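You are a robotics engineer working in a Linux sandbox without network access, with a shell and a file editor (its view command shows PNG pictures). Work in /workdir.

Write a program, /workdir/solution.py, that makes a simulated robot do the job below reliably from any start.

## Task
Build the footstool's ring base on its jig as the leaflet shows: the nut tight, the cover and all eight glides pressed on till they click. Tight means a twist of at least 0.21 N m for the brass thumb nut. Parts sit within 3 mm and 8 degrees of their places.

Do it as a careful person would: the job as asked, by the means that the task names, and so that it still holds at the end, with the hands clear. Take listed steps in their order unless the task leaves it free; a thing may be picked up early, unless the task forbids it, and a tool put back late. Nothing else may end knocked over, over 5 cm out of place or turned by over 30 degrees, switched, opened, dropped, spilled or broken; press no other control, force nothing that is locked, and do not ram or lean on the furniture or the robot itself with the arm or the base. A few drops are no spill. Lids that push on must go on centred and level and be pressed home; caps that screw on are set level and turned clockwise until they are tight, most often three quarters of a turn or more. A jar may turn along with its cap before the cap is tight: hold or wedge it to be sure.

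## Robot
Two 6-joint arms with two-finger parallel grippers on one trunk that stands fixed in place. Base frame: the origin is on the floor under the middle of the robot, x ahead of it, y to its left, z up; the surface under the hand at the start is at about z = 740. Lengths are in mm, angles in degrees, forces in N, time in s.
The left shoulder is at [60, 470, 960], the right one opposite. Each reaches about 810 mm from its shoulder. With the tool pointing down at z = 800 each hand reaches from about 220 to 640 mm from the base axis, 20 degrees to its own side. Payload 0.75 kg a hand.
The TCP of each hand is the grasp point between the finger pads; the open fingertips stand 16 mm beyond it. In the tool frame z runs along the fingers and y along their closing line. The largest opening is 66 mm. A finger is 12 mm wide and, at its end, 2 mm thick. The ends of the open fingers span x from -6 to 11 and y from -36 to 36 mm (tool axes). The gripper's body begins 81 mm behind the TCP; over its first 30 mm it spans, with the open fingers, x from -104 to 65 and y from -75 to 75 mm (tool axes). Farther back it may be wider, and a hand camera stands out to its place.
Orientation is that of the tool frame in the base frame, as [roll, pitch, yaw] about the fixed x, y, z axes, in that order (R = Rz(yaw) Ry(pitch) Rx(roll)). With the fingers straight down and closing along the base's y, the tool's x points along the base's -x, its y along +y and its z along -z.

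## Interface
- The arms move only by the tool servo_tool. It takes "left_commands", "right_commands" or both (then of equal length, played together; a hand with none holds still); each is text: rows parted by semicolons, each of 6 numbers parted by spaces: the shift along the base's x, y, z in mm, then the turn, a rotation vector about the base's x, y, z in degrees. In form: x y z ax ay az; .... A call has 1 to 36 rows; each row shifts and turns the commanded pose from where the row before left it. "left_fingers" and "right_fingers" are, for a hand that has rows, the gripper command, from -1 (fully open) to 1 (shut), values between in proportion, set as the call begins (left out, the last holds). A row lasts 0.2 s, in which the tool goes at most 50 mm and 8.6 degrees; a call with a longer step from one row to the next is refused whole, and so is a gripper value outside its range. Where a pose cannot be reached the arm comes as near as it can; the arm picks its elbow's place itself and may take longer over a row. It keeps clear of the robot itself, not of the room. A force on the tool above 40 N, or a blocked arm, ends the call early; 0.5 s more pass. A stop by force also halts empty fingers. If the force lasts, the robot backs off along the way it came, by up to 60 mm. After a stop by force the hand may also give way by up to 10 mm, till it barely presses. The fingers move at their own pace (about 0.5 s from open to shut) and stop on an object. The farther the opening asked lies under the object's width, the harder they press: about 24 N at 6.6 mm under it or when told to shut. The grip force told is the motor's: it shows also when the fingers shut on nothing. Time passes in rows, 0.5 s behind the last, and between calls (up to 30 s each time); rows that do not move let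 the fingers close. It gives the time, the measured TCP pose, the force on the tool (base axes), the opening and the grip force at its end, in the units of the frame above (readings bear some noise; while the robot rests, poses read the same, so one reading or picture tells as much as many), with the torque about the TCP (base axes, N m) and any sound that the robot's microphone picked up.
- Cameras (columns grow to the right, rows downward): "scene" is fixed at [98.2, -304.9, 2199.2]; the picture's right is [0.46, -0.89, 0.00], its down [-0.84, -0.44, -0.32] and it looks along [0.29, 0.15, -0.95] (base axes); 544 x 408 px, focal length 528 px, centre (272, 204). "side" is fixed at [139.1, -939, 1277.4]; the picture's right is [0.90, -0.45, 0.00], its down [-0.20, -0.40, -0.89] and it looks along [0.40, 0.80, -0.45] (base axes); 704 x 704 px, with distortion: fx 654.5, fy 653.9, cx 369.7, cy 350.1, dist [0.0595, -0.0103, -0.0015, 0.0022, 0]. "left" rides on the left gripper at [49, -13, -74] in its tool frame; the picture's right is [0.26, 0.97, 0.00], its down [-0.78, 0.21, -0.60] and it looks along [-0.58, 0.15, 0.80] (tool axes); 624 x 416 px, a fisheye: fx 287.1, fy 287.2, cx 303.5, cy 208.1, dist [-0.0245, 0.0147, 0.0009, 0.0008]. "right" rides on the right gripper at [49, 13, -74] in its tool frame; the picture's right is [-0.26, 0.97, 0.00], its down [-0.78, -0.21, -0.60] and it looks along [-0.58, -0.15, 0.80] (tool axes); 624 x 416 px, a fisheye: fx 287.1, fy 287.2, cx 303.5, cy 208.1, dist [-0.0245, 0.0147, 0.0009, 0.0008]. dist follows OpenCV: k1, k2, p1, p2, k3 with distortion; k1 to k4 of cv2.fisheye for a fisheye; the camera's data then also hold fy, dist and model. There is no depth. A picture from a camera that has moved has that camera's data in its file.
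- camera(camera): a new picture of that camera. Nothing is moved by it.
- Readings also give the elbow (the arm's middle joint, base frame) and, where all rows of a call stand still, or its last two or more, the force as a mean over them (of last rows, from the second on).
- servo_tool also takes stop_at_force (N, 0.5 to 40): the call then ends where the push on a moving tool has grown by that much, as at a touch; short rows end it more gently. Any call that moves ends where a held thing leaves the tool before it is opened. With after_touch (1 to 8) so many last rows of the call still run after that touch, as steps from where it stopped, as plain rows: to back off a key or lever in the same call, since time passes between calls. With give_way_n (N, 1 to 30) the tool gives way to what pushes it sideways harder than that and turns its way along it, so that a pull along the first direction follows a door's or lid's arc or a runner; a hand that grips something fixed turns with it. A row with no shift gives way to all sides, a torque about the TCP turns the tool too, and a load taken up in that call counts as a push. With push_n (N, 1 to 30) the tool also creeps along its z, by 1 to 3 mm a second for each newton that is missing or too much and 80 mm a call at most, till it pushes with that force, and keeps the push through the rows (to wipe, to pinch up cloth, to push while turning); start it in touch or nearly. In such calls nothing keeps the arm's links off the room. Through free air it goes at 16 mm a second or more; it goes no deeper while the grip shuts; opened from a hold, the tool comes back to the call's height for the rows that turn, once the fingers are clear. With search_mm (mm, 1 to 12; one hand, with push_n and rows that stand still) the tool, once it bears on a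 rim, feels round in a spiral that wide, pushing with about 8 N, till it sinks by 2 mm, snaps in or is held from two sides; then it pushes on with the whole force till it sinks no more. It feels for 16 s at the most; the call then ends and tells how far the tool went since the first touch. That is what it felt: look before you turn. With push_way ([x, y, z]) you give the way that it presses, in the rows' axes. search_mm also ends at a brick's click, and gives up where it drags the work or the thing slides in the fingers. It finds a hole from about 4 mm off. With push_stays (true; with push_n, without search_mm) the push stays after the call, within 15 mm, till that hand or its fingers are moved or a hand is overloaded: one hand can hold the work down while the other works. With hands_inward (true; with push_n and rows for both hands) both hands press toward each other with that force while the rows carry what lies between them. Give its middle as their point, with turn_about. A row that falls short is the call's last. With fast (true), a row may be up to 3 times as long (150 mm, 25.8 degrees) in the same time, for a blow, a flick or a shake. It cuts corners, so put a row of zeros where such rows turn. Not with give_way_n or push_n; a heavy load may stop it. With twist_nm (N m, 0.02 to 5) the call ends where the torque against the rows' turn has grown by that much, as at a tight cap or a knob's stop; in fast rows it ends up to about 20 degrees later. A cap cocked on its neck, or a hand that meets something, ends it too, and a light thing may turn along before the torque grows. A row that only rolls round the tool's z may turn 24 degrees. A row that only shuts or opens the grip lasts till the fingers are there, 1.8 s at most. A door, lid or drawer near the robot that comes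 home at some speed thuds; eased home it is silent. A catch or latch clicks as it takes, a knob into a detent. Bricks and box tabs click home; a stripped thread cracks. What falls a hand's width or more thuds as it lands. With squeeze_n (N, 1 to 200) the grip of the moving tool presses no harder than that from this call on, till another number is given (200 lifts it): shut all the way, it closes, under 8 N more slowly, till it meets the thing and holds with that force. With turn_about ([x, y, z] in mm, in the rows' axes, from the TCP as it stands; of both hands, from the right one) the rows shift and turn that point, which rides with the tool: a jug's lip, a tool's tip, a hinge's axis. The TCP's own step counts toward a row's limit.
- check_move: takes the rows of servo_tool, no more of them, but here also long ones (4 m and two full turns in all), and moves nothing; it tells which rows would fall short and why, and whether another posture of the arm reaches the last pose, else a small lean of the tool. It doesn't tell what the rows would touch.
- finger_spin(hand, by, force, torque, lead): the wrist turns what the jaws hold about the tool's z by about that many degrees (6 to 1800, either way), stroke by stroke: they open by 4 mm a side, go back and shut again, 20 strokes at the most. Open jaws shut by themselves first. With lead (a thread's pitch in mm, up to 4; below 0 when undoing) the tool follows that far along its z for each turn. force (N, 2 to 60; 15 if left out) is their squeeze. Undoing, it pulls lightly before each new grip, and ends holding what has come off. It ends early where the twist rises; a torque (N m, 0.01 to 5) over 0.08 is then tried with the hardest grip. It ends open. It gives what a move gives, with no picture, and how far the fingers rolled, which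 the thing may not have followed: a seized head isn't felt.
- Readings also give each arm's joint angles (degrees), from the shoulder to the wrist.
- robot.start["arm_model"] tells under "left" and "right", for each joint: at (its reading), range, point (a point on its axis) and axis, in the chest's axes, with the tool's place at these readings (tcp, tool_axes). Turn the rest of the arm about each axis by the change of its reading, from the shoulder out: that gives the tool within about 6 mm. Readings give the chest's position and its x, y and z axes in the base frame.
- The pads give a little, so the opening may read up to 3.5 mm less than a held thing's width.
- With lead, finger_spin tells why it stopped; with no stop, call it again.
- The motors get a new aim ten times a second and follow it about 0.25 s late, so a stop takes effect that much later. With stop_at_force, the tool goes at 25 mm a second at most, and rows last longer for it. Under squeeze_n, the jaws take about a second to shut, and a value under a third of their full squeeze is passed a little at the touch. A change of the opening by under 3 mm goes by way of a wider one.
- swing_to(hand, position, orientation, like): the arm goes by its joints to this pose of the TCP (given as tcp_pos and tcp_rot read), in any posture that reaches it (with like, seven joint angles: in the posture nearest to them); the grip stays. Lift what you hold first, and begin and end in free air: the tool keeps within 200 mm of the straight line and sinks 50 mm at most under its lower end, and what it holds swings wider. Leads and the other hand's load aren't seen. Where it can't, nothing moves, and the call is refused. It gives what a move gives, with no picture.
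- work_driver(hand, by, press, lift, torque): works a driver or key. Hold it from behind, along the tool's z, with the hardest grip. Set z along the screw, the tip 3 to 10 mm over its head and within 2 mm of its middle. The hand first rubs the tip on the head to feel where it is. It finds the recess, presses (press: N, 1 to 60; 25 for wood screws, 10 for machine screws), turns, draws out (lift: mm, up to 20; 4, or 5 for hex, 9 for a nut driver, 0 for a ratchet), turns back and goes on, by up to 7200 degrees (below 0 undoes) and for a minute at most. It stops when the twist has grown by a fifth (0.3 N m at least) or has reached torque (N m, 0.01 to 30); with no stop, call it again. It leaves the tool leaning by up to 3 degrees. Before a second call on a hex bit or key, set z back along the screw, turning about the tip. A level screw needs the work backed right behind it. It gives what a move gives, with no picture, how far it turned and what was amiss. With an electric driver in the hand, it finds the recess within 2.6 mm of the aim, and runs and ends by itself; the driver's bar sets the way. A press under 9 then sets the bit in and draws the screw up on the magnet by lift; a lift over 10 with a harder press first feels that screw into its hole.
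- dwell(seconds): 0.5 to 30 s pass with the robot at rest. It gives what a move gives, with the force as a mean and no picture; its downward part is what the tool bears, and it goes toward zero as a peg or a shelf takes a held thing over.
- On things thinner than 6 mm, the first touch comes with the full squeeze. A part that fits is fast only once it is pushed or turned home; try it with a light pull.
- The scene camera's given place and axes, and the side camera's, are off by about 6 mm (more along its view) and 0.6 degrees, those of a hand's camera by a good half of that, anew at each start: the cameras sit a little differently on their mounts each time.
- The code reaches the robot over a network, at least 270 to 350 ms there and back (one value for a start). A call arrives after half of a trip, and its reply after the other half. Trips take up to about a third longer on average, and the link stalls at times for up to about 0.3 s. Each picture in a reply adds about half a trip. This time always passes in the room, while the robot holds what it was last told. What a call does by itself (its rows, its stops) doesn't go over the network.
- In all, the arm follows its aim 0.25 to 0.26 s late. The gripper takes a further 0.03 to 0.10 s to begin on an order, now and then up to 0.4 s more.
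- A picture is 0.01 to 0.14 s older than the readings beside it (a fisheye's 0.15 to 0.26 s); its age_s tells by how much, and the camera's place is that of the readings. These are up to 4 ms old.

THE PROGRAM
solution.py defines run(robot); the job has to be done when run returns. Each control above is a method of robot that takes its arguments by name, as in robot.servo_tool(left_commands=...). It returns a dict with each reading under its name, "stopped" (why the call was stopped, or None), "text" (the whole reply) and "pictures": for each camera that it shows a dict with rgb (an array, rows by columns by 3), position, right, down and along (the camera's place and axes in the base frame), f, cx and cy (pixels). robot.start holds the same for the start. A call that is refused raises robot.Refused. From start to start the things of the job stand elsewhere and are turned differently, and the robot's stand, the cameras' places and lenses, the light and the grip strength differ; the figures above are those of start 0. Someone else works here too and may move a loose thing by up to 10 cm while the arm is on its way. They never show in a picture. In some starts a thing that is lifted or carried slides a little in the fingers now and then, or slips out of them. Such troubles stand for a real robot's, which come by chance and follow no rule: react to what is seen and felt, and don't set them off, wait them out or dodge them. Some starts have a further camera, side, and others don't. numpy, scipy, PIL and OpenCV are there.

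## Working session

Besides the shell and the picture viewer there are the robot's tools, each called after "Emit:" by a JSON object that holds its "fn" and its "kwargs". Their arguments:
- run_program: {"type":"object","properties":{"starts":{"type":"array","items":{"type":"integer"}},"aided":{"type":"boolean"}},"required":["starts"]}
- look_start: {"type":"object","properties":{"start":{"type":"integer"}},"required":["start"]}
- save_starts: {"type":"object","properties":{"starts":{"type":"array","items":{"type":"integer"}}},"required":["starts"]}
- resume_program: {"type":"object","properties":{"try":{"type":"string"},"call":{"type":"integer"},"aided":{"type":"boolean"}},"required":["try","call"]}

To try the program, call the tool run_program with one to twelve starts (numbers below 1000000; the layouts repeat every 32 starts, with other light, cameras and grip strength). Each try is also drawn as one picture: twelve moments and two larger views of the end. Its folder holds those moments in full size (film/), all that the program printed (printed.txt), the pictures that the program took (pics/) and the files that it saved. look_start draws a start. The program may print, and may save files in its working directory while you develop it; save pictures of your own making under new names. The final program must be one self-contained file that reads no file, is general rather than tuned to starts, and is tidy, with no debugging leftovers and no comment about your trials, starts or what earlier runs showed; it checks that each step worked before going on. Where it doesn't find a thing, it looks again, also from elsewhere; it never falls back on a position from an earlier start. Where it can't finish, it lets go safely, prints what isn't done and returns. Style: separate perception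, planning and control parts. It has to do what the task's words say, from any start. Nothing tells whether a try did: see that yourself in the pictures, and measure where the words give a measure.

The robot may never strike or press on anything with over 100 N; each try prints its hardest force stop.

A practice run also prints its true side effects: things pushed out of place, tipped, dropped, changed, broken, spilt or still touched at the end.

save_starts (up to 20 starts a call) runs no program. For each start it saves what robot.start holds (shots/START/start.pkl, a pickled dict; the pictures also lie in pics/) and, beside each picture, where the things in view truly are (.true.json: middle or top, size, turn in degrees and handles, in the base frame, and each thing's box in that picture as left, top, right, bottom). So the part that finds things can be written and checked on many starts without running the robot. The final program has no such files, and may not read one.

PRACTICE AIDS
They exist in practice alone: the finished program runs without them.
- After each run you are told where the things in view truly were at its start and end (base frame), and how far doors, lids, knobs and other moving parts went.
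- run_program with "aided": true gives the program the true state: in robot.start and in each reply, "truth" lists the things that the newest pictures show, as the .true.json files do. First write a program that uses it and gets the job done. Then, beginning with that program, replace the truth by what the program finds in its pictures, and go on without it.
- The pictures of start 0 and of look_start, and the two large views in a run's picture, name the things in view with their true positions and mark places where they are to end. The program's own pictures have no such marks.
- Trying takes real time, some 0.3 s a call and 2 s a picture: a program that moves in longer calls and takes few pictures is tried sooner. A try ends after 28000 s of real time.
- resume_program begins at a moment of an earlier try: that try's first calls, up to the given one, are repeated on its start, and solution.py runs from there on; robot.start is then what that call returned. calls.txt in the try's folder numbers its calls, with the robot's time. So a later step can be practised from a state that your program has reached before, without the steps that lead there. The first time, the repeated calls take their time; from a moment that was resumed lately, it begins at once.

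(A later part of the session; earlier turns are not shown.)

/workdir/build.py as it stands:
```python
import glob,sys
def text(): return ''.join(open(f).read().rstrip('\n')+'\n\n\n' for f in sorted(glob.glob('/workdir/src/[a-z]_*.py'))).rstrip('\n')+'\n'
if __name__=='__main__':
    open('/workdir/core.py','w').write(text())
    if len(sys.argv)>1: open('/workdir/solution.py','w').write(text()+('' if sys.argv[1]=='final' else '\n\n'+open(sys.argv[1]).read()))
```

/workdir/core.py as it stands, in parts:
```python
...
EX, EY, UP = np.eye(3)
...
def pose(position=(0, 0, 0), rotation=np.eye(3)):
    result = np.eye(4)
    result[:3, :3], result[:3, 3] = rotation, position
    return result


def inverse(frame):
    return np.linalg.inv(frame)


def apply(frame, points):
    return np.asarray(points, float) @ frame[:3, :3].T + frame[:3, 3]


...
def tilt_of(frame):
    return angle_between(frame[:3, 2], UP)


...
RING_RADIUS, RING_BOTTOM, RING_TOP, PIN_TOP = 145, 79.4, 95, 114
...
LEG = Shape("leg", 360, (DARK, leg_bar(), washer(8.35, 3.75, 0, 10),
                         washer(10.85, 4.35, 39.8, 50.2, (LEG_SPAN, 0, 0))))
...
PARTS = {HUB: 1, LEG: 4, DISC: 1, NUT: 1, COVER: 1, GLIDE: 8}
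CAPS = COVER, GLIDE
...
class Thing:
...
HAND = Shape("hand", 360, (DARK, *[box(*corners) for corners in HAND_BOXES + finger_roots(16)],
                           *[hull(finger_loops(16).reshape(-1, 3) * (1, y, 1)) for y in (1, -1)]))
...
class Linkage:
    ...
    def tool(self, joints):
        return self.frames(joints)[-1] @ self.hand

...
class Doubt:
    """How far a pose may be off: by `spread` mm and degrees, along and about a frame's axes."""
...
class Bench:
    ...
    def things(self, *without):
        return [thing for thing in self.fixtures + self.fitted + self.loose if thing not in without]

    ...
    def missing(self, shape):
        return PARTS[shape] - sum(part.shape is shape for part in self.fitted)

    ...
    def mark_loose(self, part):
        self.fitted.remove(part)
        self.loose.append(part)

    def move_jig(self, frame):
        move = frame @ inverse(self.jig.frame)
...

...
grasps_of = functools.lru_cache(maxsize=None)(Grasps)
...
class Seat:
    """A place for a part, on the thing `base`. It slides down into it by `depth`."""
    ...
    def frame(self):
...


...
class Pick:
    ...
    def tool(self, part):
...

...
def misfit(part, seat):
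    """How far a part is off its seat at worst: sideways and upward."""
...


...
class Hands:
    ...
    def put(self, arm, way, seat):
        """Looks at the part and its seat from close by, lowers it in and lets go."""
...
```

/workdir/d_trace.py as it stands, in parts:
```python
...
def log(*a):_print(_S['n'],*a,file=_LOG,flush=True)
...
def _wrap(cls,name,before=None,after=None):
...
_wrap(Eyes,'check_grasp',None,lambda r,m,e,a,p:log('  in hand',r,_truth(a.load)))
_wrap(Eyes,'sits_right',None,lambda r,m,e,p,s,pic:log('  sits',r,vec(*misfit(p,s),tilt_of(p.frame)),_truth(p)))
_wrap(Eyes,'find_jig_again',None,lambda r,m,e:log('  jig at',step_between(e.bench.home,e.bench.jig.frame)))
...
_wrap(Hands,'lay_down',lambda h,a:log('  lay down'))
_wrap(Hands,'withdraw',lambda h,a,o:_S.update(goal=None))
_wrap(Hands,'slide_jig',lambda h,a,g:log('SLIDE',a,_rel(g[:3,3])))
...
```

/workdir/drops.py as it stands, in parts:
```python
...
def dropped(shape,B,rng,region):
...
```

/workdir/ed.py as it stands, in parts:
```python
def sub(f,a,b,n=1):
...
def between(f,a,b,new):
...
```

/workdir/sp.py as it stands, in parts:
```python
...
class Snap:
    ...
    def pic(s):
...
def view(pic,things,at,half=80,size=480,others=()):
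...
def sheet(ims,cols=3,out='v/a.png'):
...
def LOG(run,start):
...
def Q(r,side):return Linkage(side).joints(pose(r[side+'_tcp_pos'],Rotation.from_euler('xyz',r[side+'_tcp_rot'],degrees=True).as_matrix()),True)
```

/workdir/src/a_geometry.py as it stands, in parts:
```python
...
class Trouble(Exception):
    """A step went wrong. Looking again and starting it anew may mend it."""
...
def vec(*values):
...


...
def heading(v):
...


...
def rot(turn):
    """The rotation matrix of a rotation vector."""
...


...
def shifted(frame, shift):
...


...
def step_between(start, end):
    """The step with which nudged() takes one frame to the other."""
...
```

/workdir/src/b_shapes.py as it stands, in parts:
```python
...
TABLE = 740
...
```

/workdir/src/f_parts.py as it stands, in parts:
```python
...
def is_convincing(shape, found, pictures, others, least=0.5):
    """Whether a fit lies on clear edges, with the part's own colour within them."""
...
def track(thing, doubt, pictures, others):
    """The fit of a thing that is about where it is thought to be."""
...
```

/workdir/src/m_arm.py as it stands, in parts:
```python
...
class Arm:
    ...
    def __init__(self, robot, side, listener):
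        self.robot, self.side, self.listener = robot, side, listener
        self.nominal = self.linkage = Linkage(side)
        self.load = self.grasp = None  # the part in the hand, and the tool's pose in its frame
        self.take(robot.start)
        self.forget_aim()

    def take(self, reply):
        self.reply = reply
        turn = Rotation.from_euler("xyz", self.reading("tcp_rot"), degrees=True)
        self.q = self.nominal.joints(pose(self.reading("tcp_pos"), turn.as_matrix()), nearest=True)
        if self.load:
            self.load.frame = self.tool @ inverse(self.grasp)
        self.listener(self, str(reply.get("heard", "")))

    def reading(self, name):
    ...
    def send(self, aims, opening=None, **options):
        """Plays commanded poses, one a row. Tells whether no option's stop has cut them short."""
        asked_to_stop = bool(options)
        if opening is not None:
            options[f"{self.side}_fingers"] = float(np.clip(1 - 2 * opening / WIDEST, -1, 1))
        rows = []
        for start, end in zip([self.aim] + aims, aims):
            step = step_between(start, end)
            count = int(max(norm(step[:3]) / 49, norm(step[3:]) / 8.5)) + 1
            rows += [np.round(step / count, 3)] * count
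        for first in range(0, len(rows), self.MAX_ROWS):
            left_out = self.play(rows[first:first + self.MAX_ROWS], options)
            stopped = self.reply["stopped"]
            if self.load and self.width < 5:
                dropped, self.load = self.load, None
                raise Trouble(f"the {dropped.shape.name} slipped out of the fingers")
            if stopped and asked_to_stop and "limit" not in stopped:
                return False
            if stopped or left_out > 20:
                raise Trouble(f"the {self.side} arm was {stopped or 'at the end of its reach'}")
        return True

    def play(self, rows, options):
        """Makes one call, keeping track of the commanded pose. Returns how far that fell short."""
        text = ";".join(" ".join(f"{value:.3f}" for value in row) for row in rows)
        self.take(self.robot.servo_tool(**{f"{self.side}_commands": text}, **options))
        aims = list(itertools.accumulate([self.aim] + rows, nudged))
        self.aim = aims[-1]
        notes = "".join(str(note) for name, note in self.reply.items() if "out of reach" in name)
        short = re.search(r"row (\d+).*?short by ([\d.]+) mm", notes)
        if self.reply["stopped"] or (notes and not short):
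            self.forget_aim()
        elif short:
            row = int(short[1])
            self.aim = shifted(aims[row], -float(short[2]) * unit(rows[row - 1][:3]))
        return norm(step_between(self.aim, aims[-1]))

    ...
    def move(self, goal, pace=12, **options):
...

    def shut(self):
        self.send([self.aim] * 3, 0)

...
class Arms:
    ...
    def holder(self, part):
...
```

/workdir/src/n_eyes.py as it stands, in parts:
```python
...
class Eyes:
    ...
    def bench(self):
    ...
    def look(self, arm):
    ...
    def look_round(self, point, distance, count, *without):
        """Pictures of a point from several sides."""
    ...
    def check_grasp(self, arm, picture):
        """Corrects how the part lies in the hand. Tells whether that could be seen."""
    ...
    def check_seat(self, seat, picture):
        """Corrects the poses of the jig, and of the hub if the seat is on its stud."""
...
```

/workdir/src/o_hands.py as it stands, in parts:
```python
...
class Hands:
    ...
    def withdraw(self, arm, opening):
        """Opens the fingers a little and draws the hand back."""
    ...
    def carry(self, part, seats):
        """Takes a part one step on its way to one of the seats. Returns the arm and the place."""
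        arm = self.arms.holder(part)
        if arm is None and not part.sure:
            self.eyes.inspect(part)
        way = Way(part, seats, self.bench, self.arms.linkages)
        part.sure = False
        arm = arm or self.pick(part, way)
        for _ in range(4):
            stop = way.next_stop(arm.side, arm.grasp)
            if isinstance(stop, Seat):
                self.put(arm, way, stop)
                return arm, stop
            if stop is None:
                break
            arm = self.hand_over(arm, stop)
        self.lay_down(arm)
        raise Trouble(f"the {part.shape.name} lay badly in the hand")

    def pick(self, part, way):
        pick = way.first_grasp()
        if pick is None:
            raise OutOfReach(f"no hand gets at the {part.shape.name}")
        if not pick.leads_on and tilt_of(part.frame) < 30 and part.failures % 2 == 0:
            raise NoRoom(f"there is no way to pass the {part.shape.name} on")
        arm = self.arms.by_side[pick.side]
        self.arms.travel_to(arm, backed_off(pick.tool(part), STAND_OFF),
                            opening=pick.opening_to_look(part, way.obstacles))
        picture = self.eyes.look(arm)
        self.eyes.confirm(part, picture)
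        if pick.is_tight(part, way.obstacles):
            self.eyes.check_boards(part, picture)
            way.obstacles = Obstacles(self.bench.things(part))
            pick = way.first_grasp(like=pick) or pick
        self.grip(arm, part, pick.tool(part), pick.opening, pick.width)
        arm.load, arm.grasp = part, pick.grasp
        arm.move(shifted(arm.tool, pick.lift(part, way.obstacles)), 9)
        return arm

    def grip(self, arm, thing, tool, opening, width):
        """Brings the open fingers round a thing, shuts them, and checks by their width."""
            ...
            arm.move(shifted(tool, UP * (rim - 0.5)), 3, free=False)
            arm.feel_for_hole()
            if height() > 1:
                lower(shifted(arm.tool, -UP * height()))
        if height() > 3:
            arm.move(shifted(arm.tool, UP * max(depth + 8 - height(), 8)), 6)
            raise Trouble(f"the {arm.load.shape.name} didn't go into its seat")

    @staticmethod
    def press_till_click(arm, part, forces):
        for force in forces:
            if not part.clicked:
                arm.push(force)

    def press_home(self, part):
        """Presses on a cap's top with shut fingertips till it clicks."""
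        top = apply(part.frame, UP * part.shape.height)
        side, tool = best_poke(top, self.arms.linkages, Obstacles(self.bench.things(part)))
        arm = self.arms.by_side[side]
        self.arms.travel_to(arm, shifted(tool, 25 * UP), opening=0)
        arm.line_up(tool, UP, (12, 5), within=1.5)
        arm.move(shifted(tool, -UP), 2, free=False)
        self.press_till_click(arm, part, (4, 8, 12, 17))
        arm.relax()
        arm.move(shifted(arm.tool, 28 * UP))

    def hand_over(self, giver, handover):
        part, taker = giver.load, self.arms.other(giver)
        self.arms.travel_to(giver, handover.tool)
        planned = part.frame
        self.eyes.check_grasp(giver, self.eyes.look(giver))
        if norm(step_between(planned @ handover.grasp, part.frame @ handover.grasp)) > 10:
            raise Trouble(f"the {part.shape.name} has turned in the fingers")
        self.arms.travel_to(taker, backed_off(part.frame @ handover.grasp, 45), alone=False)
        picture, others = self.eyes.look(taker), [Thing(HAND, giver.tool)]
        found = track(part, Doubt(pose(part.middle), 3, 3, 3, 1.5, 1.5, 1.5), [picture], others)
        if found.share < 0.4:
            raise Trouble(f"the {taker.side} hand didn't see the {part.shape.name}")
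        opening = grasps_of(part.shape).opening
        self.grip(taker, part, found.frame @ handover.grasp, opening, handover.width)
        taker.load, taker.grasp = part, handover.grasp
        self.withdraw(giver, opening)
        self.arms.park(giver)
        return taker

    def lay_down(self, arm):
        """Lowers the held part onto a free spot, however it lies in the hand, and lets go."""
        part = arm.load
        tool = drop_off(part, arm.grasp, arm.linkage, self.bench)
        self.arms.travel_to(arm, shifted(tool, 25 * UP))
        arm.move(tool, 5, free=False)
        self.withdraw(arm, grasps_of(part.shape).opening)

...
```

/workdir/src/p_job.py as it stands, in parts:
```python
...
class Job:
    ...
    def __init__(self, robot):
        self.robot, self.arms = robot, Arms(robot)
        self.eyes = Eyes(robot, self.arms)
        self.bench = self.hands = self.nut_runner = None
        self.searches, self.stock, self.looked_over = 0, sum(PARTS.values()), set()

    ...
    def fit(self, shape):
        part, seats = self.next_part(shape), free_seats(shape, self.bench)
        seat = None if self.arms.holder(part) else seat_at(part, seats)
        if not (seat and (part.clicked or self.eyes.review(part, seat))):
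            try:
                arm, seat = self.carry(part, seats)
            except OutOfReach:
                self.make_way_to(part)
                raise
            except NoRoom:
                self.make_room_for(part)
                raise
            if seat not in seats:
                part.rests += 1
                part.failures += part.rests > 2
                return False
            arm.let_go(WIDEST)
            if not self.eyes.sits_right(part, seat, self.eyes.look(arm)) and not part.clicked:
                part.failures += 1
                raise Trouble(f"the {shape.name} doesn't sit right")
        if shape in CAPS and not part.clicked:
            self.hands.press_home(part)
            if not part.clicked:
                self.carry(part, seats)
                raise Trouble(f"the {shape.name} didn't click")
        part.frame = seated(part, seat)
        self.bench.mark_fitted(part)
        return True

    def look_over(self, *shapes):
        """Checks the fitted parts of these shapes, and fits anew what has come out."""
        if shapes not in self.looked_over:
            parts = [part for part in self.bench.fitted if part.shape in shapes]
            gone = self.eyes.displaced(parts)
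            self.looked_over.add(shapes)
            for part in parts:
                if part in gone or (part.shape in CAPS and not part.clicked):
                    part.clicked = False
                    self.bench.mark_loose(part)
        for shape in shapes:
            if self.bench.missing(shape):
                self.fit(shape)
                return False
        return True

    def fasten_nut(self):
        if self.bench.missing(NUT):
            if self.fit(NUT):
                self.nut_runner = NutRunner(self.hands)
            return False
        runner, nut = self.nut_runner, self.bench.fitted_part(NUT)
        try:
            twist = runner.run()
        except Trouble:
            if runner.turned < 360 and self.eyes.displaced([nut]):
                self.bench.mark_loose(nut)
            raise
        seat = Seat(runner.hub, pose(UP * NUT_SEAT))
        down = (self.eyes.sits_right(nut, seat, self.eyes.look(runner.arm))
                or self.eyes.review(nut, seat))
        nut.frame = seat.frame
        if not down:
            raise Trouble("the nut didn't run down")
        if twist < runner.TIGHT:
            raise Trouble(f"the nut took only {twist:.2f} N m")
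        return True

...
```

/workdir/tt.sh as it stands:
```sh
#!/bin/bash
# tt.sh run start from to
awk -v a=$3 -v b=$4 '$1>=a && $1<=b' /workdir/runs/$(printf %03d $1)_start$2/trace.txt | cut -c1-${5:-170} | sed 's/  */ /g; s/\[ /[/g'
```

```bash
cd /workdir && python3 build.py && cat > jv.py <<'E'
from sp import *
import re,time
def anchor(B,pics,near):
    out=[]
    for p in pics:
        f=track(B.jig,Doubt(pose(near),1.5,1.5,1.5,.3,.3,.75),[p],B.things(B.jig))
        if f.share>.45:p.frame=B.jig.frame@inverse(f.frame)@p.frame;out.append(p)
    return out
def joint(B,part,pics,sp=(3,3,3,4,4,3)):
    seat=Seat(B.jig,inverse(B.jig.frame)@part.frame);others=B.things(part)
    f=track(Thing(part.shape,seat.frame),Doubt(seat.frame@pose(part.shape.middle),*sp),pics,others)
    return f,misfit(Thing(part.shape,f.frame),seat),is_convincing(part.shape,f,pics,others)
def sets(run,start,key='LOOK OVER'):
    d=f'runs/{run:03d}_start{start}';ns=sorted(int(x[-8:-4]) for x in glob.glob(d+'/s0*.pkl'))
    for l in open(d+'/trace.txt'):
        if key in l:
            n=int(l.split()[0]);yield [k for k in ns if k>n][:3]
if __name__=='__main__':
  for a in sys.argv[1:]:
    run,start=map(int,a.split('/'))
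    for ns in sets(run,start):
        S=[Snap(run,start,n) for n in ns];B=S[0].B;step=S[0].st['step']
        if step not in(7,19):continue
        pics=anchor(B,[s.pic for s in S],apply(B.jig.frame,UP*PIN_TOP));out=[]
        for part in B.fitted:
            if part.shape in((LEG,) if step==7 else CAPS):
                f,m,c=joint(B,part,pics);out.append(f'{f.share:.2f}{"" if c else "X"} {m[0]:.1f} {m[1]:.1f} {tilt_of(f.frame):.0f}')
        print(a,step,len(pics),' | '.join(out),flush=True)
E
ls -d runs/02[789]* | tr '\n' ' '; time python3 jv.py 29/10 29/22 29/29 29/13 29/14 29/24 29/27 29/30
```

```text
runs/027_start0 runs/027_start1 runs/027_start10 runs/027_start11 runs/027_start12 runs/027_start13 runs/027_start14 runs/027_start6 runs/028_start0 runs/028_start10 runs/028_start11 runs/028_start12 runs/028_start14 runs/028_start17 runs/028_start20 runs/028_start21 runs/029_start10 runs/029_start17 runs/029_start20 runs/029_start21 runs/029_start22 runs/029_start23 runs/029_start24 runs/029_start25 runs/029_start28 runs/029_start29 runs/029_start30 runs/029_start31 29/10 7 3 0.73 0.6 -0.4 0 | 0.85 4.8 9.0 4 | 0.85 0.6 0.8 1 | 0.84 0.4 0.5 0
29/22 7 3 0.78 1.0 0.9 1 | 0.85 0.8 0.4 1 | 0.86 0.3 0.4 1 | 0.83 0.4 0.9 0
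29/22 19 3 0.76 0.6 -0.6 1 | 0.89 0.3 -1.1 1 | 0.85 0.9 -0.5 0 | 0.75 0.2 -0.7 2 | 0.85 0.6 -0.3 1 | 0.89 0.5 -1.0 1 | 0.77 1.0 -0.6 1 | 0.92 0.1 -1.0 0 | 0.86 0.4 -0.9 1
29/29 7 3 0.78 1.3 0.3 0 | 0.82 0.6 0.5 1 | 0.87 1.0 0.5 1 | 0.86 0.7 0.6 0
29/29 19 3 0.78 0.4 -0.7 1 | 0.91 0.2 -0.7 1 | 0.87 0.7 -0.3 2 | 0.80 0.5 -1.1 1 | 0.92 0.5 -1.0 2 | 0.84 0.8 -0.2 2 | 0.87 0.4 -1.1 2 | 0.76 0.8 -0.6 1 | 0.86 0.2 -1.0 1Traceback (most recent call last):
  File "/workdir/jv.py", line 21, in <module>
    for ns in sets(run,start):
              ~~~~^^^^^^^^^^^
  File "/workdir/jv.py", line 15, in sets
    for l in open(d+'/trace.txt'):
             ~~~~^^^^^^^^^^^^^^^^
FileNotFoundError: [Errno 2] No such file or directory: 'runs/029_start13/trace.txt'

real	0m4.574s
user	0m4.363s
sys	0m0.143s
```

```bash
cd /workdir && python3 - <<'E'
from ed import *
between('n_eyes.py','    def check_jig(self','    def check_seat(','''    def jig_in(self, picture, near, shift=1.5):
        """The jig's pose as this picture sees it, or None."""
        jig, doubt = self.bench.jig, Doubt(pose(near), shift, shift, 1.5, 0.3, 0.3, shift / 2)
        found = track(jig, doubt, [picture], self.bench.things(jig))
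        return found.frame if found.share > 0.45 else None

    def check_jig(self, picture, near, shift=1.5):
        """Corrects the jig's pose by a picture. Tells whether it was there."""
        jig = self.bench.jig
        self.bench.move_jig(pose((*jig.frame[:2, 3], TABLE), rot(UP * heading(jig.frame[:3, 0]))))
        frame = self.jig_in(picture, near, shift)
        if frame is not None:
            self.bench.move_jig(frame)
        return frame is not None

''')
between('n_eyes.py','    def sits_right(',None,'''    def look_at_seat(self, seat, distance, *without):
        """Pictures of a seat from several sides, their cameras' poses made to agree on the jig."""
        point = seat.frame[:3, 3] + 12 * UP
        pictures = self.look_round(point, distance, 3, *without)
        if not pictures:
            raise Trouble("the work can't be seen")
        self.check_seat(seat, pictures[0])
        for picture in pictures[1:]:
            frame = self.jig_in(picture, point)
            if frame is None:
                pictures.remove(picture)
            else:
                picture.frame = self.bench.jig.frame @ inverse(frame) @ picture.frame
        return pictures

    def sits_right(self, part, seat, pictures):
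        """Whether a part that was let go lies in its seat. Its pose is corrected either way."""
        others, spread = self.bench.things(part), vec(1.5, 1.5, 1.5, 3, 2, 2)
        doubt = Doubt(seat.frame @ pose(part.shape.middle), *spread * min(len(pictures), 2))
        found = track(Thing(part.shape, seat.frame), doubt, pictures, others)
        part.frame = found.frame
        aside, above = misfit(part, seat)
        return (is_convincing(part.shape, found, pictures, others)
                and aside < 2.7 and above < 4 and tilt_of(found.frame) < 7)

    def glance(self, arm, part, seat):
        """Whether a part lies in a seat, as seen from where a hand is."""
        picture = self.look(arm)
        self.check_seat(seat, picture)
        return self.sits_right(part, seat, [picture])

    def review(self, part, seat):
        """Goes to see from several sides whether a part lies in a seat."""
        middle = Seat(seat.base, seat.local @ pose(part.shape.middle))
        return self.sits_right(part, seat, self.look_at_seat(middle, 150 + part.shape.extent, part))

    def displaced(self, parts):
        """Those of some fitted parts that no longer lie where they were put."""
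        jig, gone = self.bench.jig, []
        pictures = self.look_at_seat(Seat(jig, pose(UP * PIN_TOP)), 260)
        for part in parts:
            seat = Seat(jig, inverse(jig.frame) @ part.frame)
            if self.sits_right(part, seat, pictures) or self.review(part, seat):
                part.frame = seat.frame
            else:
                gone.append(part)
        return gone
''')
E
./tt.sh 29 21 40 75; grep -n "^PIN_TOP\|PIN_TOP *=\|PIN_TOP," src/b_shapes.py src/a_geometry.py
```

```text
40 bearings [467.5 74.9 740. ] 5 [('hub', 209, -317, 34, 0, 1), ('gli', 17, -474, 7, 1, 1), ('gli', -17, -205, 17, 9, 1), ('gli', -39, -478, 7, 3, 1), ('gli', 36, -254, 
40 STEP 1 bringing the jig within reach
40 STEP 2 the hub into its nest
40 CARRY hub [209.9 -318. 34.1] 0 True
42 track hub 0.82 0.78 n124 [0.6 0.2 0.1 0.3 0.2 0.3]
42 confirmed | true [210. -318. 34.] t0 y-153.0 err [0.5 0.2 0.2] tilt 0
42 grip right hub 27 66 55 [23. 57. 54. -12. 44. -158.]
48 gripped 54.9 33.0 [0.5 0.6 -0.1 -0. -0. -0.2]
49 put right [0. 0. 14.7] 0 11
52 track hub 0.27 0.24 n56 [-8.6 0. -0.5 -0.3 -5.9 -1.7]
52 track hub 0.30 0.27 n79 [-0.6 0.1 0.6 -0.7 -6.3 -2.4]
52 track hub 0.40 0.41 n59 [-4.6 -0.6 7.9 -12.4 -15.1 -1.7]
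52 track hub 0.35 0.40 n62 [-5.1 0.1 8.2 4.3 -9.1 -0.9]
52 track hub 0.29 0.26 n81 [-6.2 -0.3 -2.3 -6.2 -6.9 4.7]
52 track hub 0.43 0.44 n67 [-10.7 0.3 5.5 -19.2 -11.2 -1.9]
52 track hub 0.28 0.28 n61 [-10.1 0.3 3.6 4.3 -12.4 1.5]
52 track hub 0.19 0.18 n78 [-12.5 -0.2 1.5 -5.9 -8.7 0.7]
52 track hub 0.29 0.25 n76 [-12.7 -0.4 -0.2 2.9 -24.7 -7.3]
52 track hub 0.26 0.30 n65 [-11.3 -1. -1.5 -1.6 -17.1 -11.1]
52 in hand True | true [0. 0. 49.] t0 y-91.0 err [-0.7 -3.3 20.8] tilt 21
52 track jig 0.88 0.87 n395 [-0.1 0.4 -0.8 -0.2 0.2 0.1]
52 TROUBLE put the hub has turned in the fingers
52 CARRY hub [-0.7 -3.3 69.8] 21 False
52 put right [-96. -312. 9.] 0 0
55 track hub 0.65 0.61 n39 [-3.5 0.1 -2.9 2.1 -12.2 -0.4]
55 track hub 0.57 0.52 n49 [-0.2 0.9 9.7 12.4 0.8 4.9]
55 track hub 0.77 0.78 n39 [0.8 0.3 -1.7 5.4 -7.8 -2.6]
55 track hub 0.65 0.63 n40 [-4.1 0.2 6.6 11.3 -19.5 -8.3]
55 track hub 0.53 0.43 n51 [-0.2 -0.6 -0.6 10.5 -5.3 4.7]
55 track hub 0.79 0.78 n37 [-3.7 -0.2 -2.7 7.5 -13.5 -4.2]
55 track hub 0.70 0.64 n40 [-6.8 0.5 0.7 8.9 -26.1 -7.8]
55 track hub 0.47 0.41 n51 [-10. 0.3 5.3 11.6 0.3 8.5]
55 track hub 0.73 0.70 n38 [-9.3 0.2 -3.6 9.6 -15.1 -4.9]
55 track hub 0.59 0.63 n40 [-9.6 0.5 -6.7 0.5 -27.7 -3. ]
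55 in hand True | true [-89. -303. 52.] t18 y-146.0 err [-6.2 -4.6 16.6] tilt 10
62 !! None stopped in row 1 (right hand): the force on the tool passed its limit at 47 N (the readings are from after the stop); the commanded pose is now the measured
62 TROUBLE withdraw the right arm was stopped in row 1 (right hand): the force on the tool passed its limit at 47 N (the readings are from after the stop); the commanded 
62 CARRY hub [-92.5 -310.8 51. ] 1 False
68 identify hub 3 0.19 0.20 n338 [-103.4 -326.5 45.9] 68
74 identify hub 5 0.76 0.71 n513 [-103.8 -364.2 43.9] 0
74 TROUBLE inspect a hub isn't where it was
74 CARRY hub [-103.8 -364.2 43.9] 0 True
src/b_shapes.py:8:RING_RADIUS, RING_BOTTOM, RING_TOP, PIN_TOP = 145, 79.4, 95, 114
src/b_shapes.py:85:         *fourfold(pin(3.45, RING_TOP, PIN_TOP, RING_RADIUS), 45),
src/b_shapes.py:86:         *fourfold(pin(3.45, RING_TOP + 10, PIN_TOP, RING_RADIUS, boss))),
```

```bash
cd /workdir && cat > t.py <<'E'
from sp import *
ims=[]
for n in (42,52,55):
    s=Snap(29,21,n);ims.append(s.pic.rgb.copy());print([t for t in s.truth if 'hub'==t['name'][-3:]])
s=Snap(29,22,[int(l.split()[0]) for l in open('runs/029_start22/trace.txt') if 'in hand' in l][0]);ims.append(s.pic.rgb.copy())
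sheet(ims,2)
L=LOG(29,21);s=Snap(29,21,52)
for n in range(46,64):
    if n in L:
        k,r,a=L[n];q=Q(r,'right');print(n,r['time'],apply(inverse(s.B.home),s.links['right'].tool(q)[:3,3]),r['right_width'],r['right_contact_force'],r.get('heard'),len(k.get('right_commands','').split(';')),k.get('right_fingers'))
E
python3 - < t.py
```

```text
[{'name': 'stool hub', 'centre': [674.0, -244.0, 774.0], 'size': [56.0, 56.0, 69.0], 'yaw': -153.0, 'tilt': 0, 'foot_top_z': [740.0, 809.0]}]
[{'name': 'stool hub', 'centre': [464.0, 74.0, 789.0], 'size': [56.0, 56.0, 69.0], 'yaw': -91.0, 'tilt': 0, 'foot_top_z': [755.0, 824.0]}]
[{'name': 'stool hub', 'centre': [375.0, -229.0, 792.0], 'size': [56.0, 56.0, 69.0], 'yaw': -146.0, 'tilt': 18, 'foot_top_z': [748.0, 836.0]}]
46 81.6 [ 199.54 -318.8    50.05] 66.0 [-11.1, -4.7, 2.5] None 4 None
47 83.7 [ 202.5  -318.66   44.48] 66.0 [-7.3, -3.1, 1.1] None 5 None
48 85.6 [ 202.82 -318.27   44.3 ] 54.9 [-6.0, -1.0, 1.6] None 3 1.0
49 88.4 [ 202.91 -319.39   74.72] 6.6 [-1.7, -2.1, 0.2] None 6 None
50 99.2 [ 22.87 -55.53 205.51] 6.8 [-12.2, -13.8, -5.1] None 36 None
51 102.7 [-1.63 -4.64 89.68] 6.8 [4.4, 4.8, 6.9] None 12 None
53 120.2 [ -82.05 -292.66  177.02] 6.8 [4.0, 6.2, -4.5] None 36 None
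54 123.2 [ -95.45 -313.02   85.86] 6.6 [-0.8, -1.6, 18.4] None 10 None
56 128.1 [ -96.66 -309.55   74.69] 7.0 [1.8, -1.8, 18.3] None 7 None
57 129.7 [ -98.67 -309.33   72.35] 7.0 [2.4, -0.2, 24.7] None 3 None
58 131.3 [ -99.02 -310.37   69.27] 7.1 [0.3, 4.1, 25.4] None 3 None
59 132.9 [ -97.32 -312.18   68.88] 7.1 [3.2, 4.5, 23.8] None 3 None
60 134.3 [ -97.44 -313.07   68.77] 7.1 [5.5, 6.6, 23.2] None 2 None
61 136.1 [ -96.24 -314.23   68.35] 7.1 [1.5, 1.7, 36.9] None 4 None
62 137.5 [ -96.96 -310.13   67.43] 35.4 [-0.3, 1.2, -0.7] None 3 -1.0
63 143.8 [-102.83 -367.14  188.24] 65.5 [-0.9, -0.5, -4.3] None 24 -1.0
```

View /workdir/v/a.png

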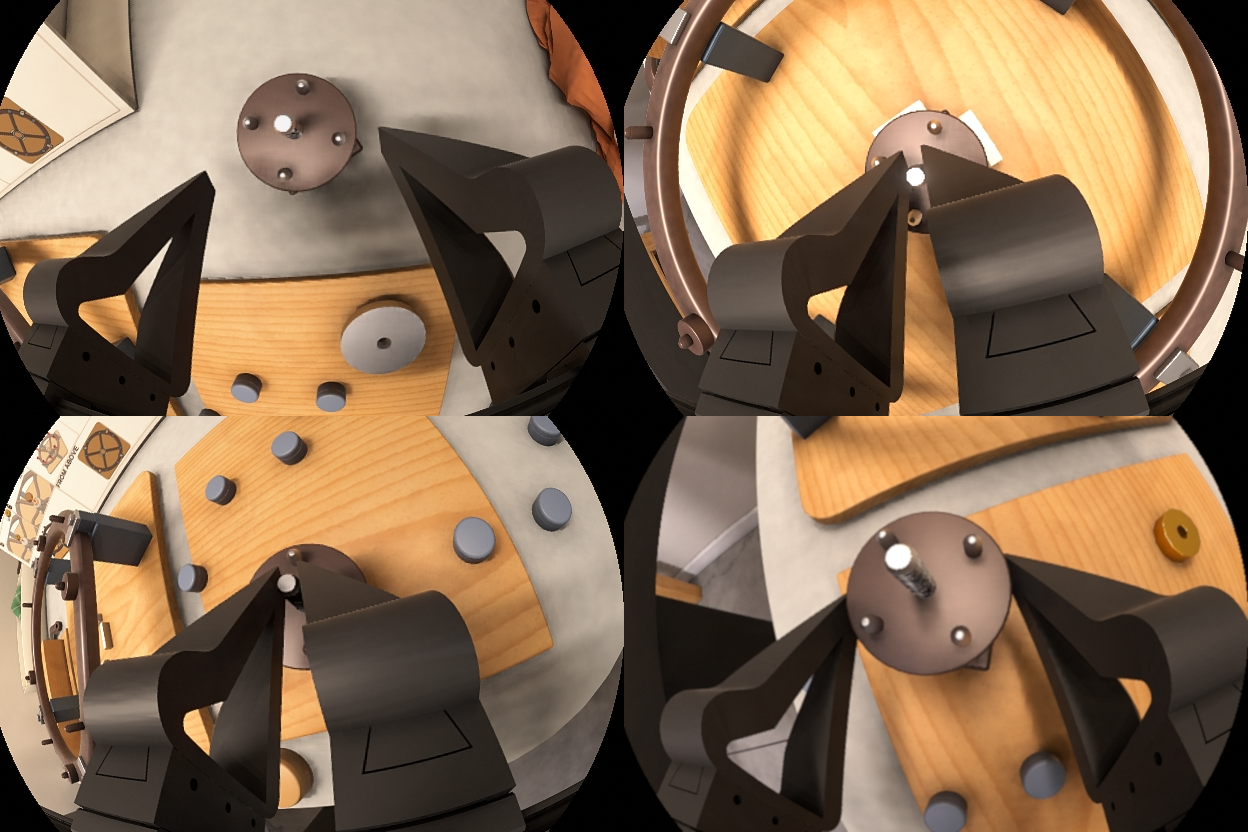

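```bash
cd /workdir && grep -n "STEP\|TROUBLE" runs/029_start21/trace.txt | cut -c1-110 | tail -22; tail -60 runs/029_start21/trace.txt | sed 's/  */ /g' | cut -c1-130 | grep -v "track leg 0.[0-2]" | tail -45
```

```text
1:0 STEP 0 finding the jig and the parts
3:40 STEP 1 bringing the jig within reach
4:40 STEP 2 the hub into its nest
23:52 TROUBLE put the hub has turned in the fingers
38:62 TROUBLE withdraw the right arm was stopped in row 1 (right hand): the force on the tool passed its limit
42:74 TROUBLE inspect a hub isn't where it was
60:94 STEP 3 a leg onto its pins
78:114 STEP 4 a leg onto its pins
98:137 STEP 5 a leg onto its pins
118:162 STEP 6 a leg onto its pins
126:172 TROUBLE hand_over the leg slipped out of the fingers
129:178 TROUBLE inspect a leg isn't where it was
134:186 TROUBLE confirm a leg doesn't lie as it did
206:219 TROUBLE hand_over the left hand didn't see the leg
203 track leg 0.44 0.44 n94 [ 4.9 -0. -3.4 -2. 12.6 5. ]
203 track leg 0.52 0.51 n89 [ 5.3 0.3 -2.8 -15.2 -8.1 -1.8]
203 track leg 0.43 0.43 n92 [ 4. -0.4 2.9 -0.1 -24.6 -5.2]
203 track leg 0.54 0.51 n91 [ 0.8 0.4 -3. -16.8 4.6 0.8]
203 track leg 0.60 0.59 n88 [ 0.3 0.6 -2.8 -16.4 -3.4 -2.7]
203 track leg 0.52 0.52 n92 [ -0.1 0.1 -2.9 -12.3 -21.9 -5. ]
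203 track leg 0.46 0.45 n88 [ 4.4 0.3 1.3 -21. 3. 1.9]
203 track leg 0.57 0.57 n86 [-5.2 -0.1 2.7 -5.2 1.6 -1.1]
203 track leg 0.56 0.56 n86 [ -4.7 0.3 0.6 -7.5 -14.5 -5.4]
203 in hand True | true [-48. -73. 269.] t44 y-140.0 err [-0.9 -0.6 1.4] tilt 44
205 track leg 0.61 0.61 n92 [ 1.2 1.4 -1. -1.4 1.3 -1.2]
205 grip right leg 106 27.4 9.0 [ 46. 30. 116. 151. 76. 79.]
211 gripped 9.8 32.9 [-0.5 0.2 0.1 0. -0.5 -0.3]
214 hand over right [ 30. 46. 55. 80. 94. -142.]
217 track leg 0.65 0.64 n85 [ 1. -0.7 -2.4 -3.8 -3. 0.2]
217 track leg 0.45 0.42 n88 [ 8.1 -0.4 2. -1. 6.6 -4.8]
217 track leg 0.67 0.66 n84 [ 6.5 -0.9 -1.5 -4.3 -3.3 -0.5]
217 track leg 0.69 0.67 n83 [ 5.7 -0.8 0.6 -4.6 -22.2 0.4]
217 track leg 0.66 0.64 n84 [ 1.1 -0.8 -2.4 -4.1 14.1 -2.2]
217 track leg 0.64 0.64 n84 [ 0.7 -0.8 -2.2 -4.9 -4.3 -1.7]
217 track leg 0.57 0.57 n83 [ 0.9 -0.3 -2.4 -4.5 -17.3 2.4]
217 track leg 0.39 0.38 n84 [-2.4 0.4 2.8 -2.2 4.7 -5. ]
217 track leg 0.61 0.60 n80 [-4.4 -0.5 -3.2 -4.7 -5.2 -1.3]
217 track leg 0.54 0.54 n84 [ -3.3 -0.2 -5.3 -4.1 -15.6 4.3]
217 track leg 0.32 0.35 n99 [ 8.7 -0.5 -1. -8.4 7.4 2.8]
217 track leg 0.39 0.40 n92 [ 8.9 -0.2 -3.6 -4.6 -8.9 0.3]
217 track leg 0.58 0.59 n85 [ 5.3 -0.5 -5.4 1. 0.5 4.5]
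217 track leg 0.36 0.38 n93 [ 6.4 -0.4 -3.4 -5. 2.4 5.7]
217 track leg 0.67 0.66 n81 [ 0.9 -0.8 -2.2 -13. -5.8 -11.5]
217 track leg 0.59 0.59 n88 [ 1.3 -0.6 -10.1 0.5 10.1 7.3]
217 track leg 0.31 0.34 n96 [ 3. -1.1 -5.1 -4.7 1.8 6.4]
217 track leg 0.35 0.35 n95 [ 2.7 -0.9 -5.6 -0.7 -12.1 5.1]
217 track leg 0.34 0.34 n88 [-0.8 -0.3 -9.1 -5.1 -2.3 5.5]
217 track leg 0.42 0.41 n83 [ 9.1 -0.5 4.3 7.7 6.7 4.7]
217 track leg 0.65 0.64 n84 [ 6.6 -1. -1.6 4.2 -2.3 9.9]
217 track leg 0.47 0.45 n87 [ 6.1 -0.3 3.7 3.4 -23.6 11.8]
217 track leg 0.54 0.53 n80 [ 2. -0.7 3.8 4.9 13.1 5.2]
217 track leg 0.61 0.60 n84 [ 0.9 -0.6 -2.3 3.7 -2.8 9.1]
217 track leg 0.66 0.64 n82 [ 0.7 -0.8 -2.1 2. -20.6 12.7]
217 track leg 0.50 0.49 n79 [-4.1 -0.3 -1.6 3.1 -0.9 10.1]
217 track leg 0.52 0.52 n77 [ -2.9 -0.3 -2.7 0.7 -14.6 15.1]
217 in hand True | true [-49. -78. 267.] t43 y-90.0 err [ 1. -0.1 -0.9] tilt 43
219 track leg 0.37 0.37 n119 [ 0.9 -1.5 0.3 -0.4 0.3 1.5]
219 TROUBLE hand_over the left hand didn't see the leg
219 lay down
```

```bash
cd /workdir && ./tt.sh 29 21 162 203 | grep -v "track leg" ; cat > t.py <<'E'
from sp import *
ims=[]
for n in (203,205,217,219):
    s=Snap(29,21,n)
    part=[s.B.loose[v[4]] for v in s.st['arms'].values() if v[4] is not None][0]
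    f=track(part,Doubt(pose(part.middle),3,3,3,3,3,3),[s.pic],())
    ims.append(view(s.pic,[Thing(LEG,f.frame)],part.middle,170,600))
sheet(ims,2)
E
python3 - < t.py
```

```text
162 track jig 0.60 0.60 n517 [-0.3 -0.3 0.8 -0.1 -0.1 -0.1]
162 sits True [0.8 0.5 0.3] | true [-59. -59. 80.] t0 y-134.0 err [-0.1 -0.7 0.8] tilt 0
162 STEP 6 a leg onto its pins
162 CARRY leg [9.6 420.6 10.1] 90 True
164 confirmed | true [10. 421. 10.] t90 y-174.0 err [-0.4 -0.9 -0.5] tilt 93
164 grip left leg 22 20.0 9.0 [-12. 28. 119. 42. 24. 102.]
170 gripped 7.6 32.3 [0.1 -0.8 -0.6 0.4 -0.1 -0.6]
171 hand over left [40. 42. 97. 141. 86. -101.]
172 !! thud stopped in row 12 (left hand): the held thing left the tool; the commanded pose is now the measured one []
172 TROUBLE hand_over the leg slipped out of the fingers
172 CARRY leg [2.7 318.6 161.4] 97 False
178 identify leg 3 0.49 0.47 n180 [21.4 439.2 9.8] 161
178 TROUBLE inspect a leg isn't where it was
178 CARRY leg [21.4 439.2 12.1] 161 False
184 identify leg 3 0.58 0.55 n210 [22.6 437.5 9.8] 126
184 inspected | true [23. 439. 15.] t124 y105.0 err [-0.4 -1.5 -2.2] tilt 126
186 TROUBLE confirm a leg doesn't lie as it did
186 CARRY leg [22.6 437.5 12.8] 126 False
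192 identify leg 3 0.71 0.69 n230 [21.9 437.5 16.2] 126
192 inspected | true [23. 439. 15.] t124 y105.0 err [-1.1 -1.5 1.2] tilt 126
194 confirmed | true [23. 439. 15.] t124 y105.0 err [0.5 -0.7 0.9] tilt 124
194 grip left leg 27 20.0 9.0 [6. 30. 114. -51. 27. 9.]
200 gripped 8.0 33.6 [0.8 0.6 0.2 -0. 0.1 0.5]
201 hand over left [40. 33. 104. 144. 71. -78.]
203 in hand True | true [-48. -73. 269.] t44 y-140.0 err [-0.9 -0.6 1.4] tilt 44
```

View /workdir/v/a.png

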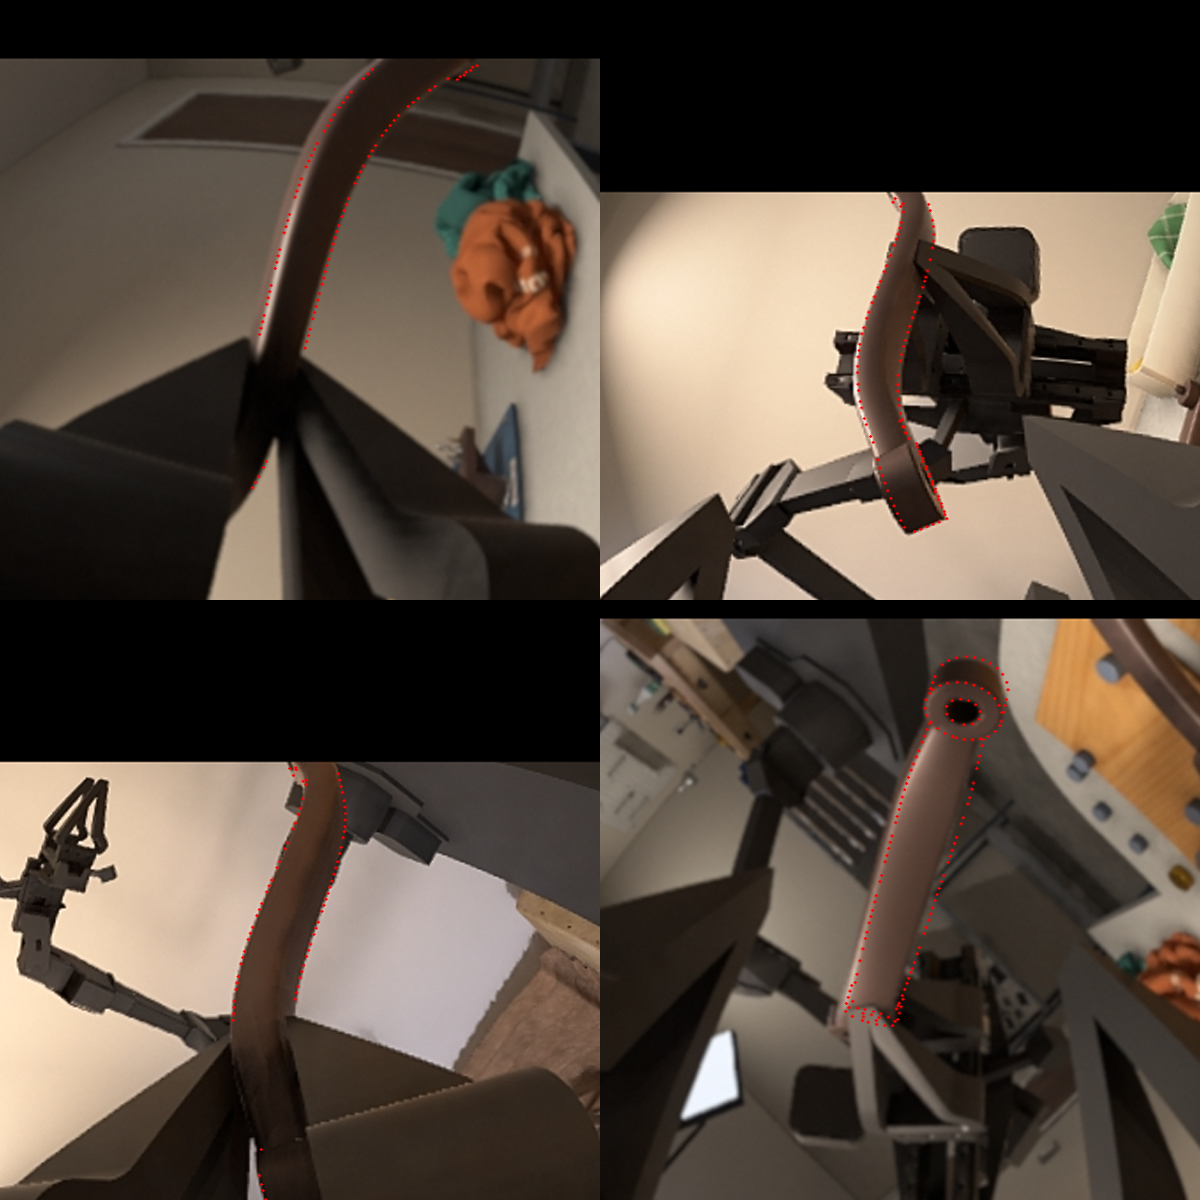

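```bash
cd /workdir && python3 - <<'E'
from ed import *
sub('n_eyes.py','''        self.check_seat(seat, pictures[0])
        for picture in pictures[1:]:
            frame = self.jig_in(picture, point)
            if frame is None:
                pictures.remove(picture)
            else:
                picture.frame = self.bench.jig.frame @ inverse(frame) @ picture.frame
        return pictures
''','''        self.check_seat(seat, pictures[0])
        for picture in pictures[1:]:
            frame = self.jig_in(picture, point)
            if frame is not None:
                picture.frame = self.bench.jig.frame @ inverse(frame) @ picture.frame
        return pictures
''')
sub('m_arm.py','''        self.take(robot.start)
''','''        self.grip_width = 0
        self.fumbled = False  # whether the fingers have slid off onto another bit of the part
        self.take(robot.start)
''')
sub('m_arm.py','''            if self.load and self.width < 5:
                dropped, self.load = self.load, None
                raise Trouble(f"the {dropped.shape.name} slipped out of the fingers")
            if stopped and''','''            if self.load:
                self.check_hold()
            if stopped and''')
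sub('m_arm.py','''    def play(self''','''    def hold(self, part, grasp):
        self.load, self.grasp, self.grip_width, self.fumbled = part, grasp, self.width, False

    def check_hold(self):
        part = self.load
        if self.width < 5:
            self.load = None
            raise Trouble(f"the {part.shape.name} slipped out of the fingers")
        if abs(self.width - self.grip_width) > 4.5:
            self.hold(part, inverse(shifted(part.frame, -UP * part.shape.height / 2)) @ self.tool)
            self.fumbled = True
            raise Trouble(f"the {part.shape.name} slipped in the fingers")

    def play(self''')
sub('m_arm.py','''    def shut(self):''','''    def touch_down(self, farthest):
        """Goes down in short steps till something holds the tool up."""
        start = self.tool
        for depth in np.linspace(0, farthest, int(farthest / 7) + 2)[1:]:
            self.move(shifted(start, -depth * UP), 4, free=False)
            if start[2, 3] - self.tool[2, 3] < depth - 3:
                break

    def shut(self):''')
sub('o_hands.py','''        arm = self.arms.holder(part)
        if arm is None and not part.sure:''','''        arm = self.arms.holder(part)
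        if arm and arm.fumbled:
            self.lay_down(arm)
            arm = None
        if arm is None and not part.sure:''')
sub('o_hands.py','arm.load, arm.grasp = part, pick.grasp','arm.hold(part, pick.grasp)')
sub('o_hands.py','taker.load, taker.grasp = part, handover.grasp','taker.hold(part, handover.grasp)')
sub('o_hands.py','''        self.eyes.check_grasp(giver, self.eyes.look(giver))
''','''        seen = self.eyes.check_grasp(giver, self.eyes.look(giver))
''')
between('o_hands.py','        picture, others = self.eyes.look(taker)','        taker.hold(','''        if not self.eyes.check_offered(giver, self.eyes.look(taker)) and not seen:
            raise Trouble(f"the {taker.side} hand didn't see the {part.shape.name}")
        opening = grasps_of(part.shape).opening
        self.grip(taker, part, part.frame @ handover.grasp, opening, handover.width)
''')
sub('n_eyes.py','''    def jig_in(''','''    @staticmethod
    def check_offered(giver, picture):
        """Corrects a held part's pose as the other hand sees it. Tells whether it was seen."""
        part = giver.load
        doubt = Doubt(pose(part.middle), 3, 3, 3, 2, 2, 2)
        found = track(part, doubt, [picture], [Thing(HAND, giver.tool)])
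        if found.share > 0.4:
            part.frame = found.frame
        return found.share > 0.4

    def jig_in(''')
sub('o_hands.py','''        arm.move(tool, 5, free=False)
        self.withdraw(arm, grasps_of''','''        arm.touch_down(26 + part.shape.height / 2 * arm.fumbled)
        self.withdraw(arm, grasps_of''')
sub('p_job.py','''not self.eyes.sits_right(part, seat, self.eyes.look(arm)) and''','''not self.eyes.glance(arm, part, seat) and''')
sub('p_job.py','''        down = (self.eyes.sits_right(nut, seat, self.eyes.look(runner.arm))
                or self.eyes.review(nut, seat))
''','''        down = self.eyes.glance(runner.arm, nut, seat) or self.eyes.review(nut, seat)
''')
between('p_job.py','        if shapes not in self.looked_over:','    def fasten_nut','''        for shape in shapes:
            if self.bench.missing(shape):
                self.fit(shape)
                return False
        parts = [part for part in self.bench.fitted if part.shape in shapes]
        gone = self.eyes.displaced(parts)
        gone = [part for part in parts if part in gone or (part.shape in CAPS and not part.clicked)]
        for part in gone:
            part.clicked = False
            self.bench.mark_loose(part)
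        if gone:
            raise Trouble(f"a {gone[0].shape.name} isn't in its seat")
        return True

''')
sub('p_job.py','self.searches, self.stock, self.looked_over = 0, sum(PARTS.values()), set()','self.searches, self.stock = 0, sum(PARTS.values())')
sub('/workdir/d_trace.py',"log('  sits',r,","log('  sits',len(pic),r,")
sub('/workdir/d_trace.py',"_wrap(Hands,'withdraw'","_wrap(Arm,'touch_down',lambda a,f:a.tool,lambda r,m,a,f:log('  touched down',f,step_between(m,a.tool),a.reading('contact_force')))\n_wrap(Hands,'withdraw'")
E
python3 build.py d_trace.py; cat cfg.txt; cat src/a_geometry.py | head -30
```

```text
{'tries':4}
import os

os.environ.setdefault("OPENBLAS_NUM_THREADS", "1")

import functools
import itertools
import re
from dataclasses import dataclass

import cv2
import numpy as np
from scipy.interpolate import CubicSpline
from scipy.optimize import least_squares
from scipy.spatial import ConvexHull, cKDTree
from scipy.spatial.transform import Rotation


class Trouble(Exception):
    """A step went wrong. Looking again and starting it anew may mend it."""


class OutOfReach(Trouble):
    """No hand gets at a part where it lies."""


class NoRoom(Trouble):
    """A part has nowhere to wait for the arm that reaches its seat."""


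# ======================================================================================
```

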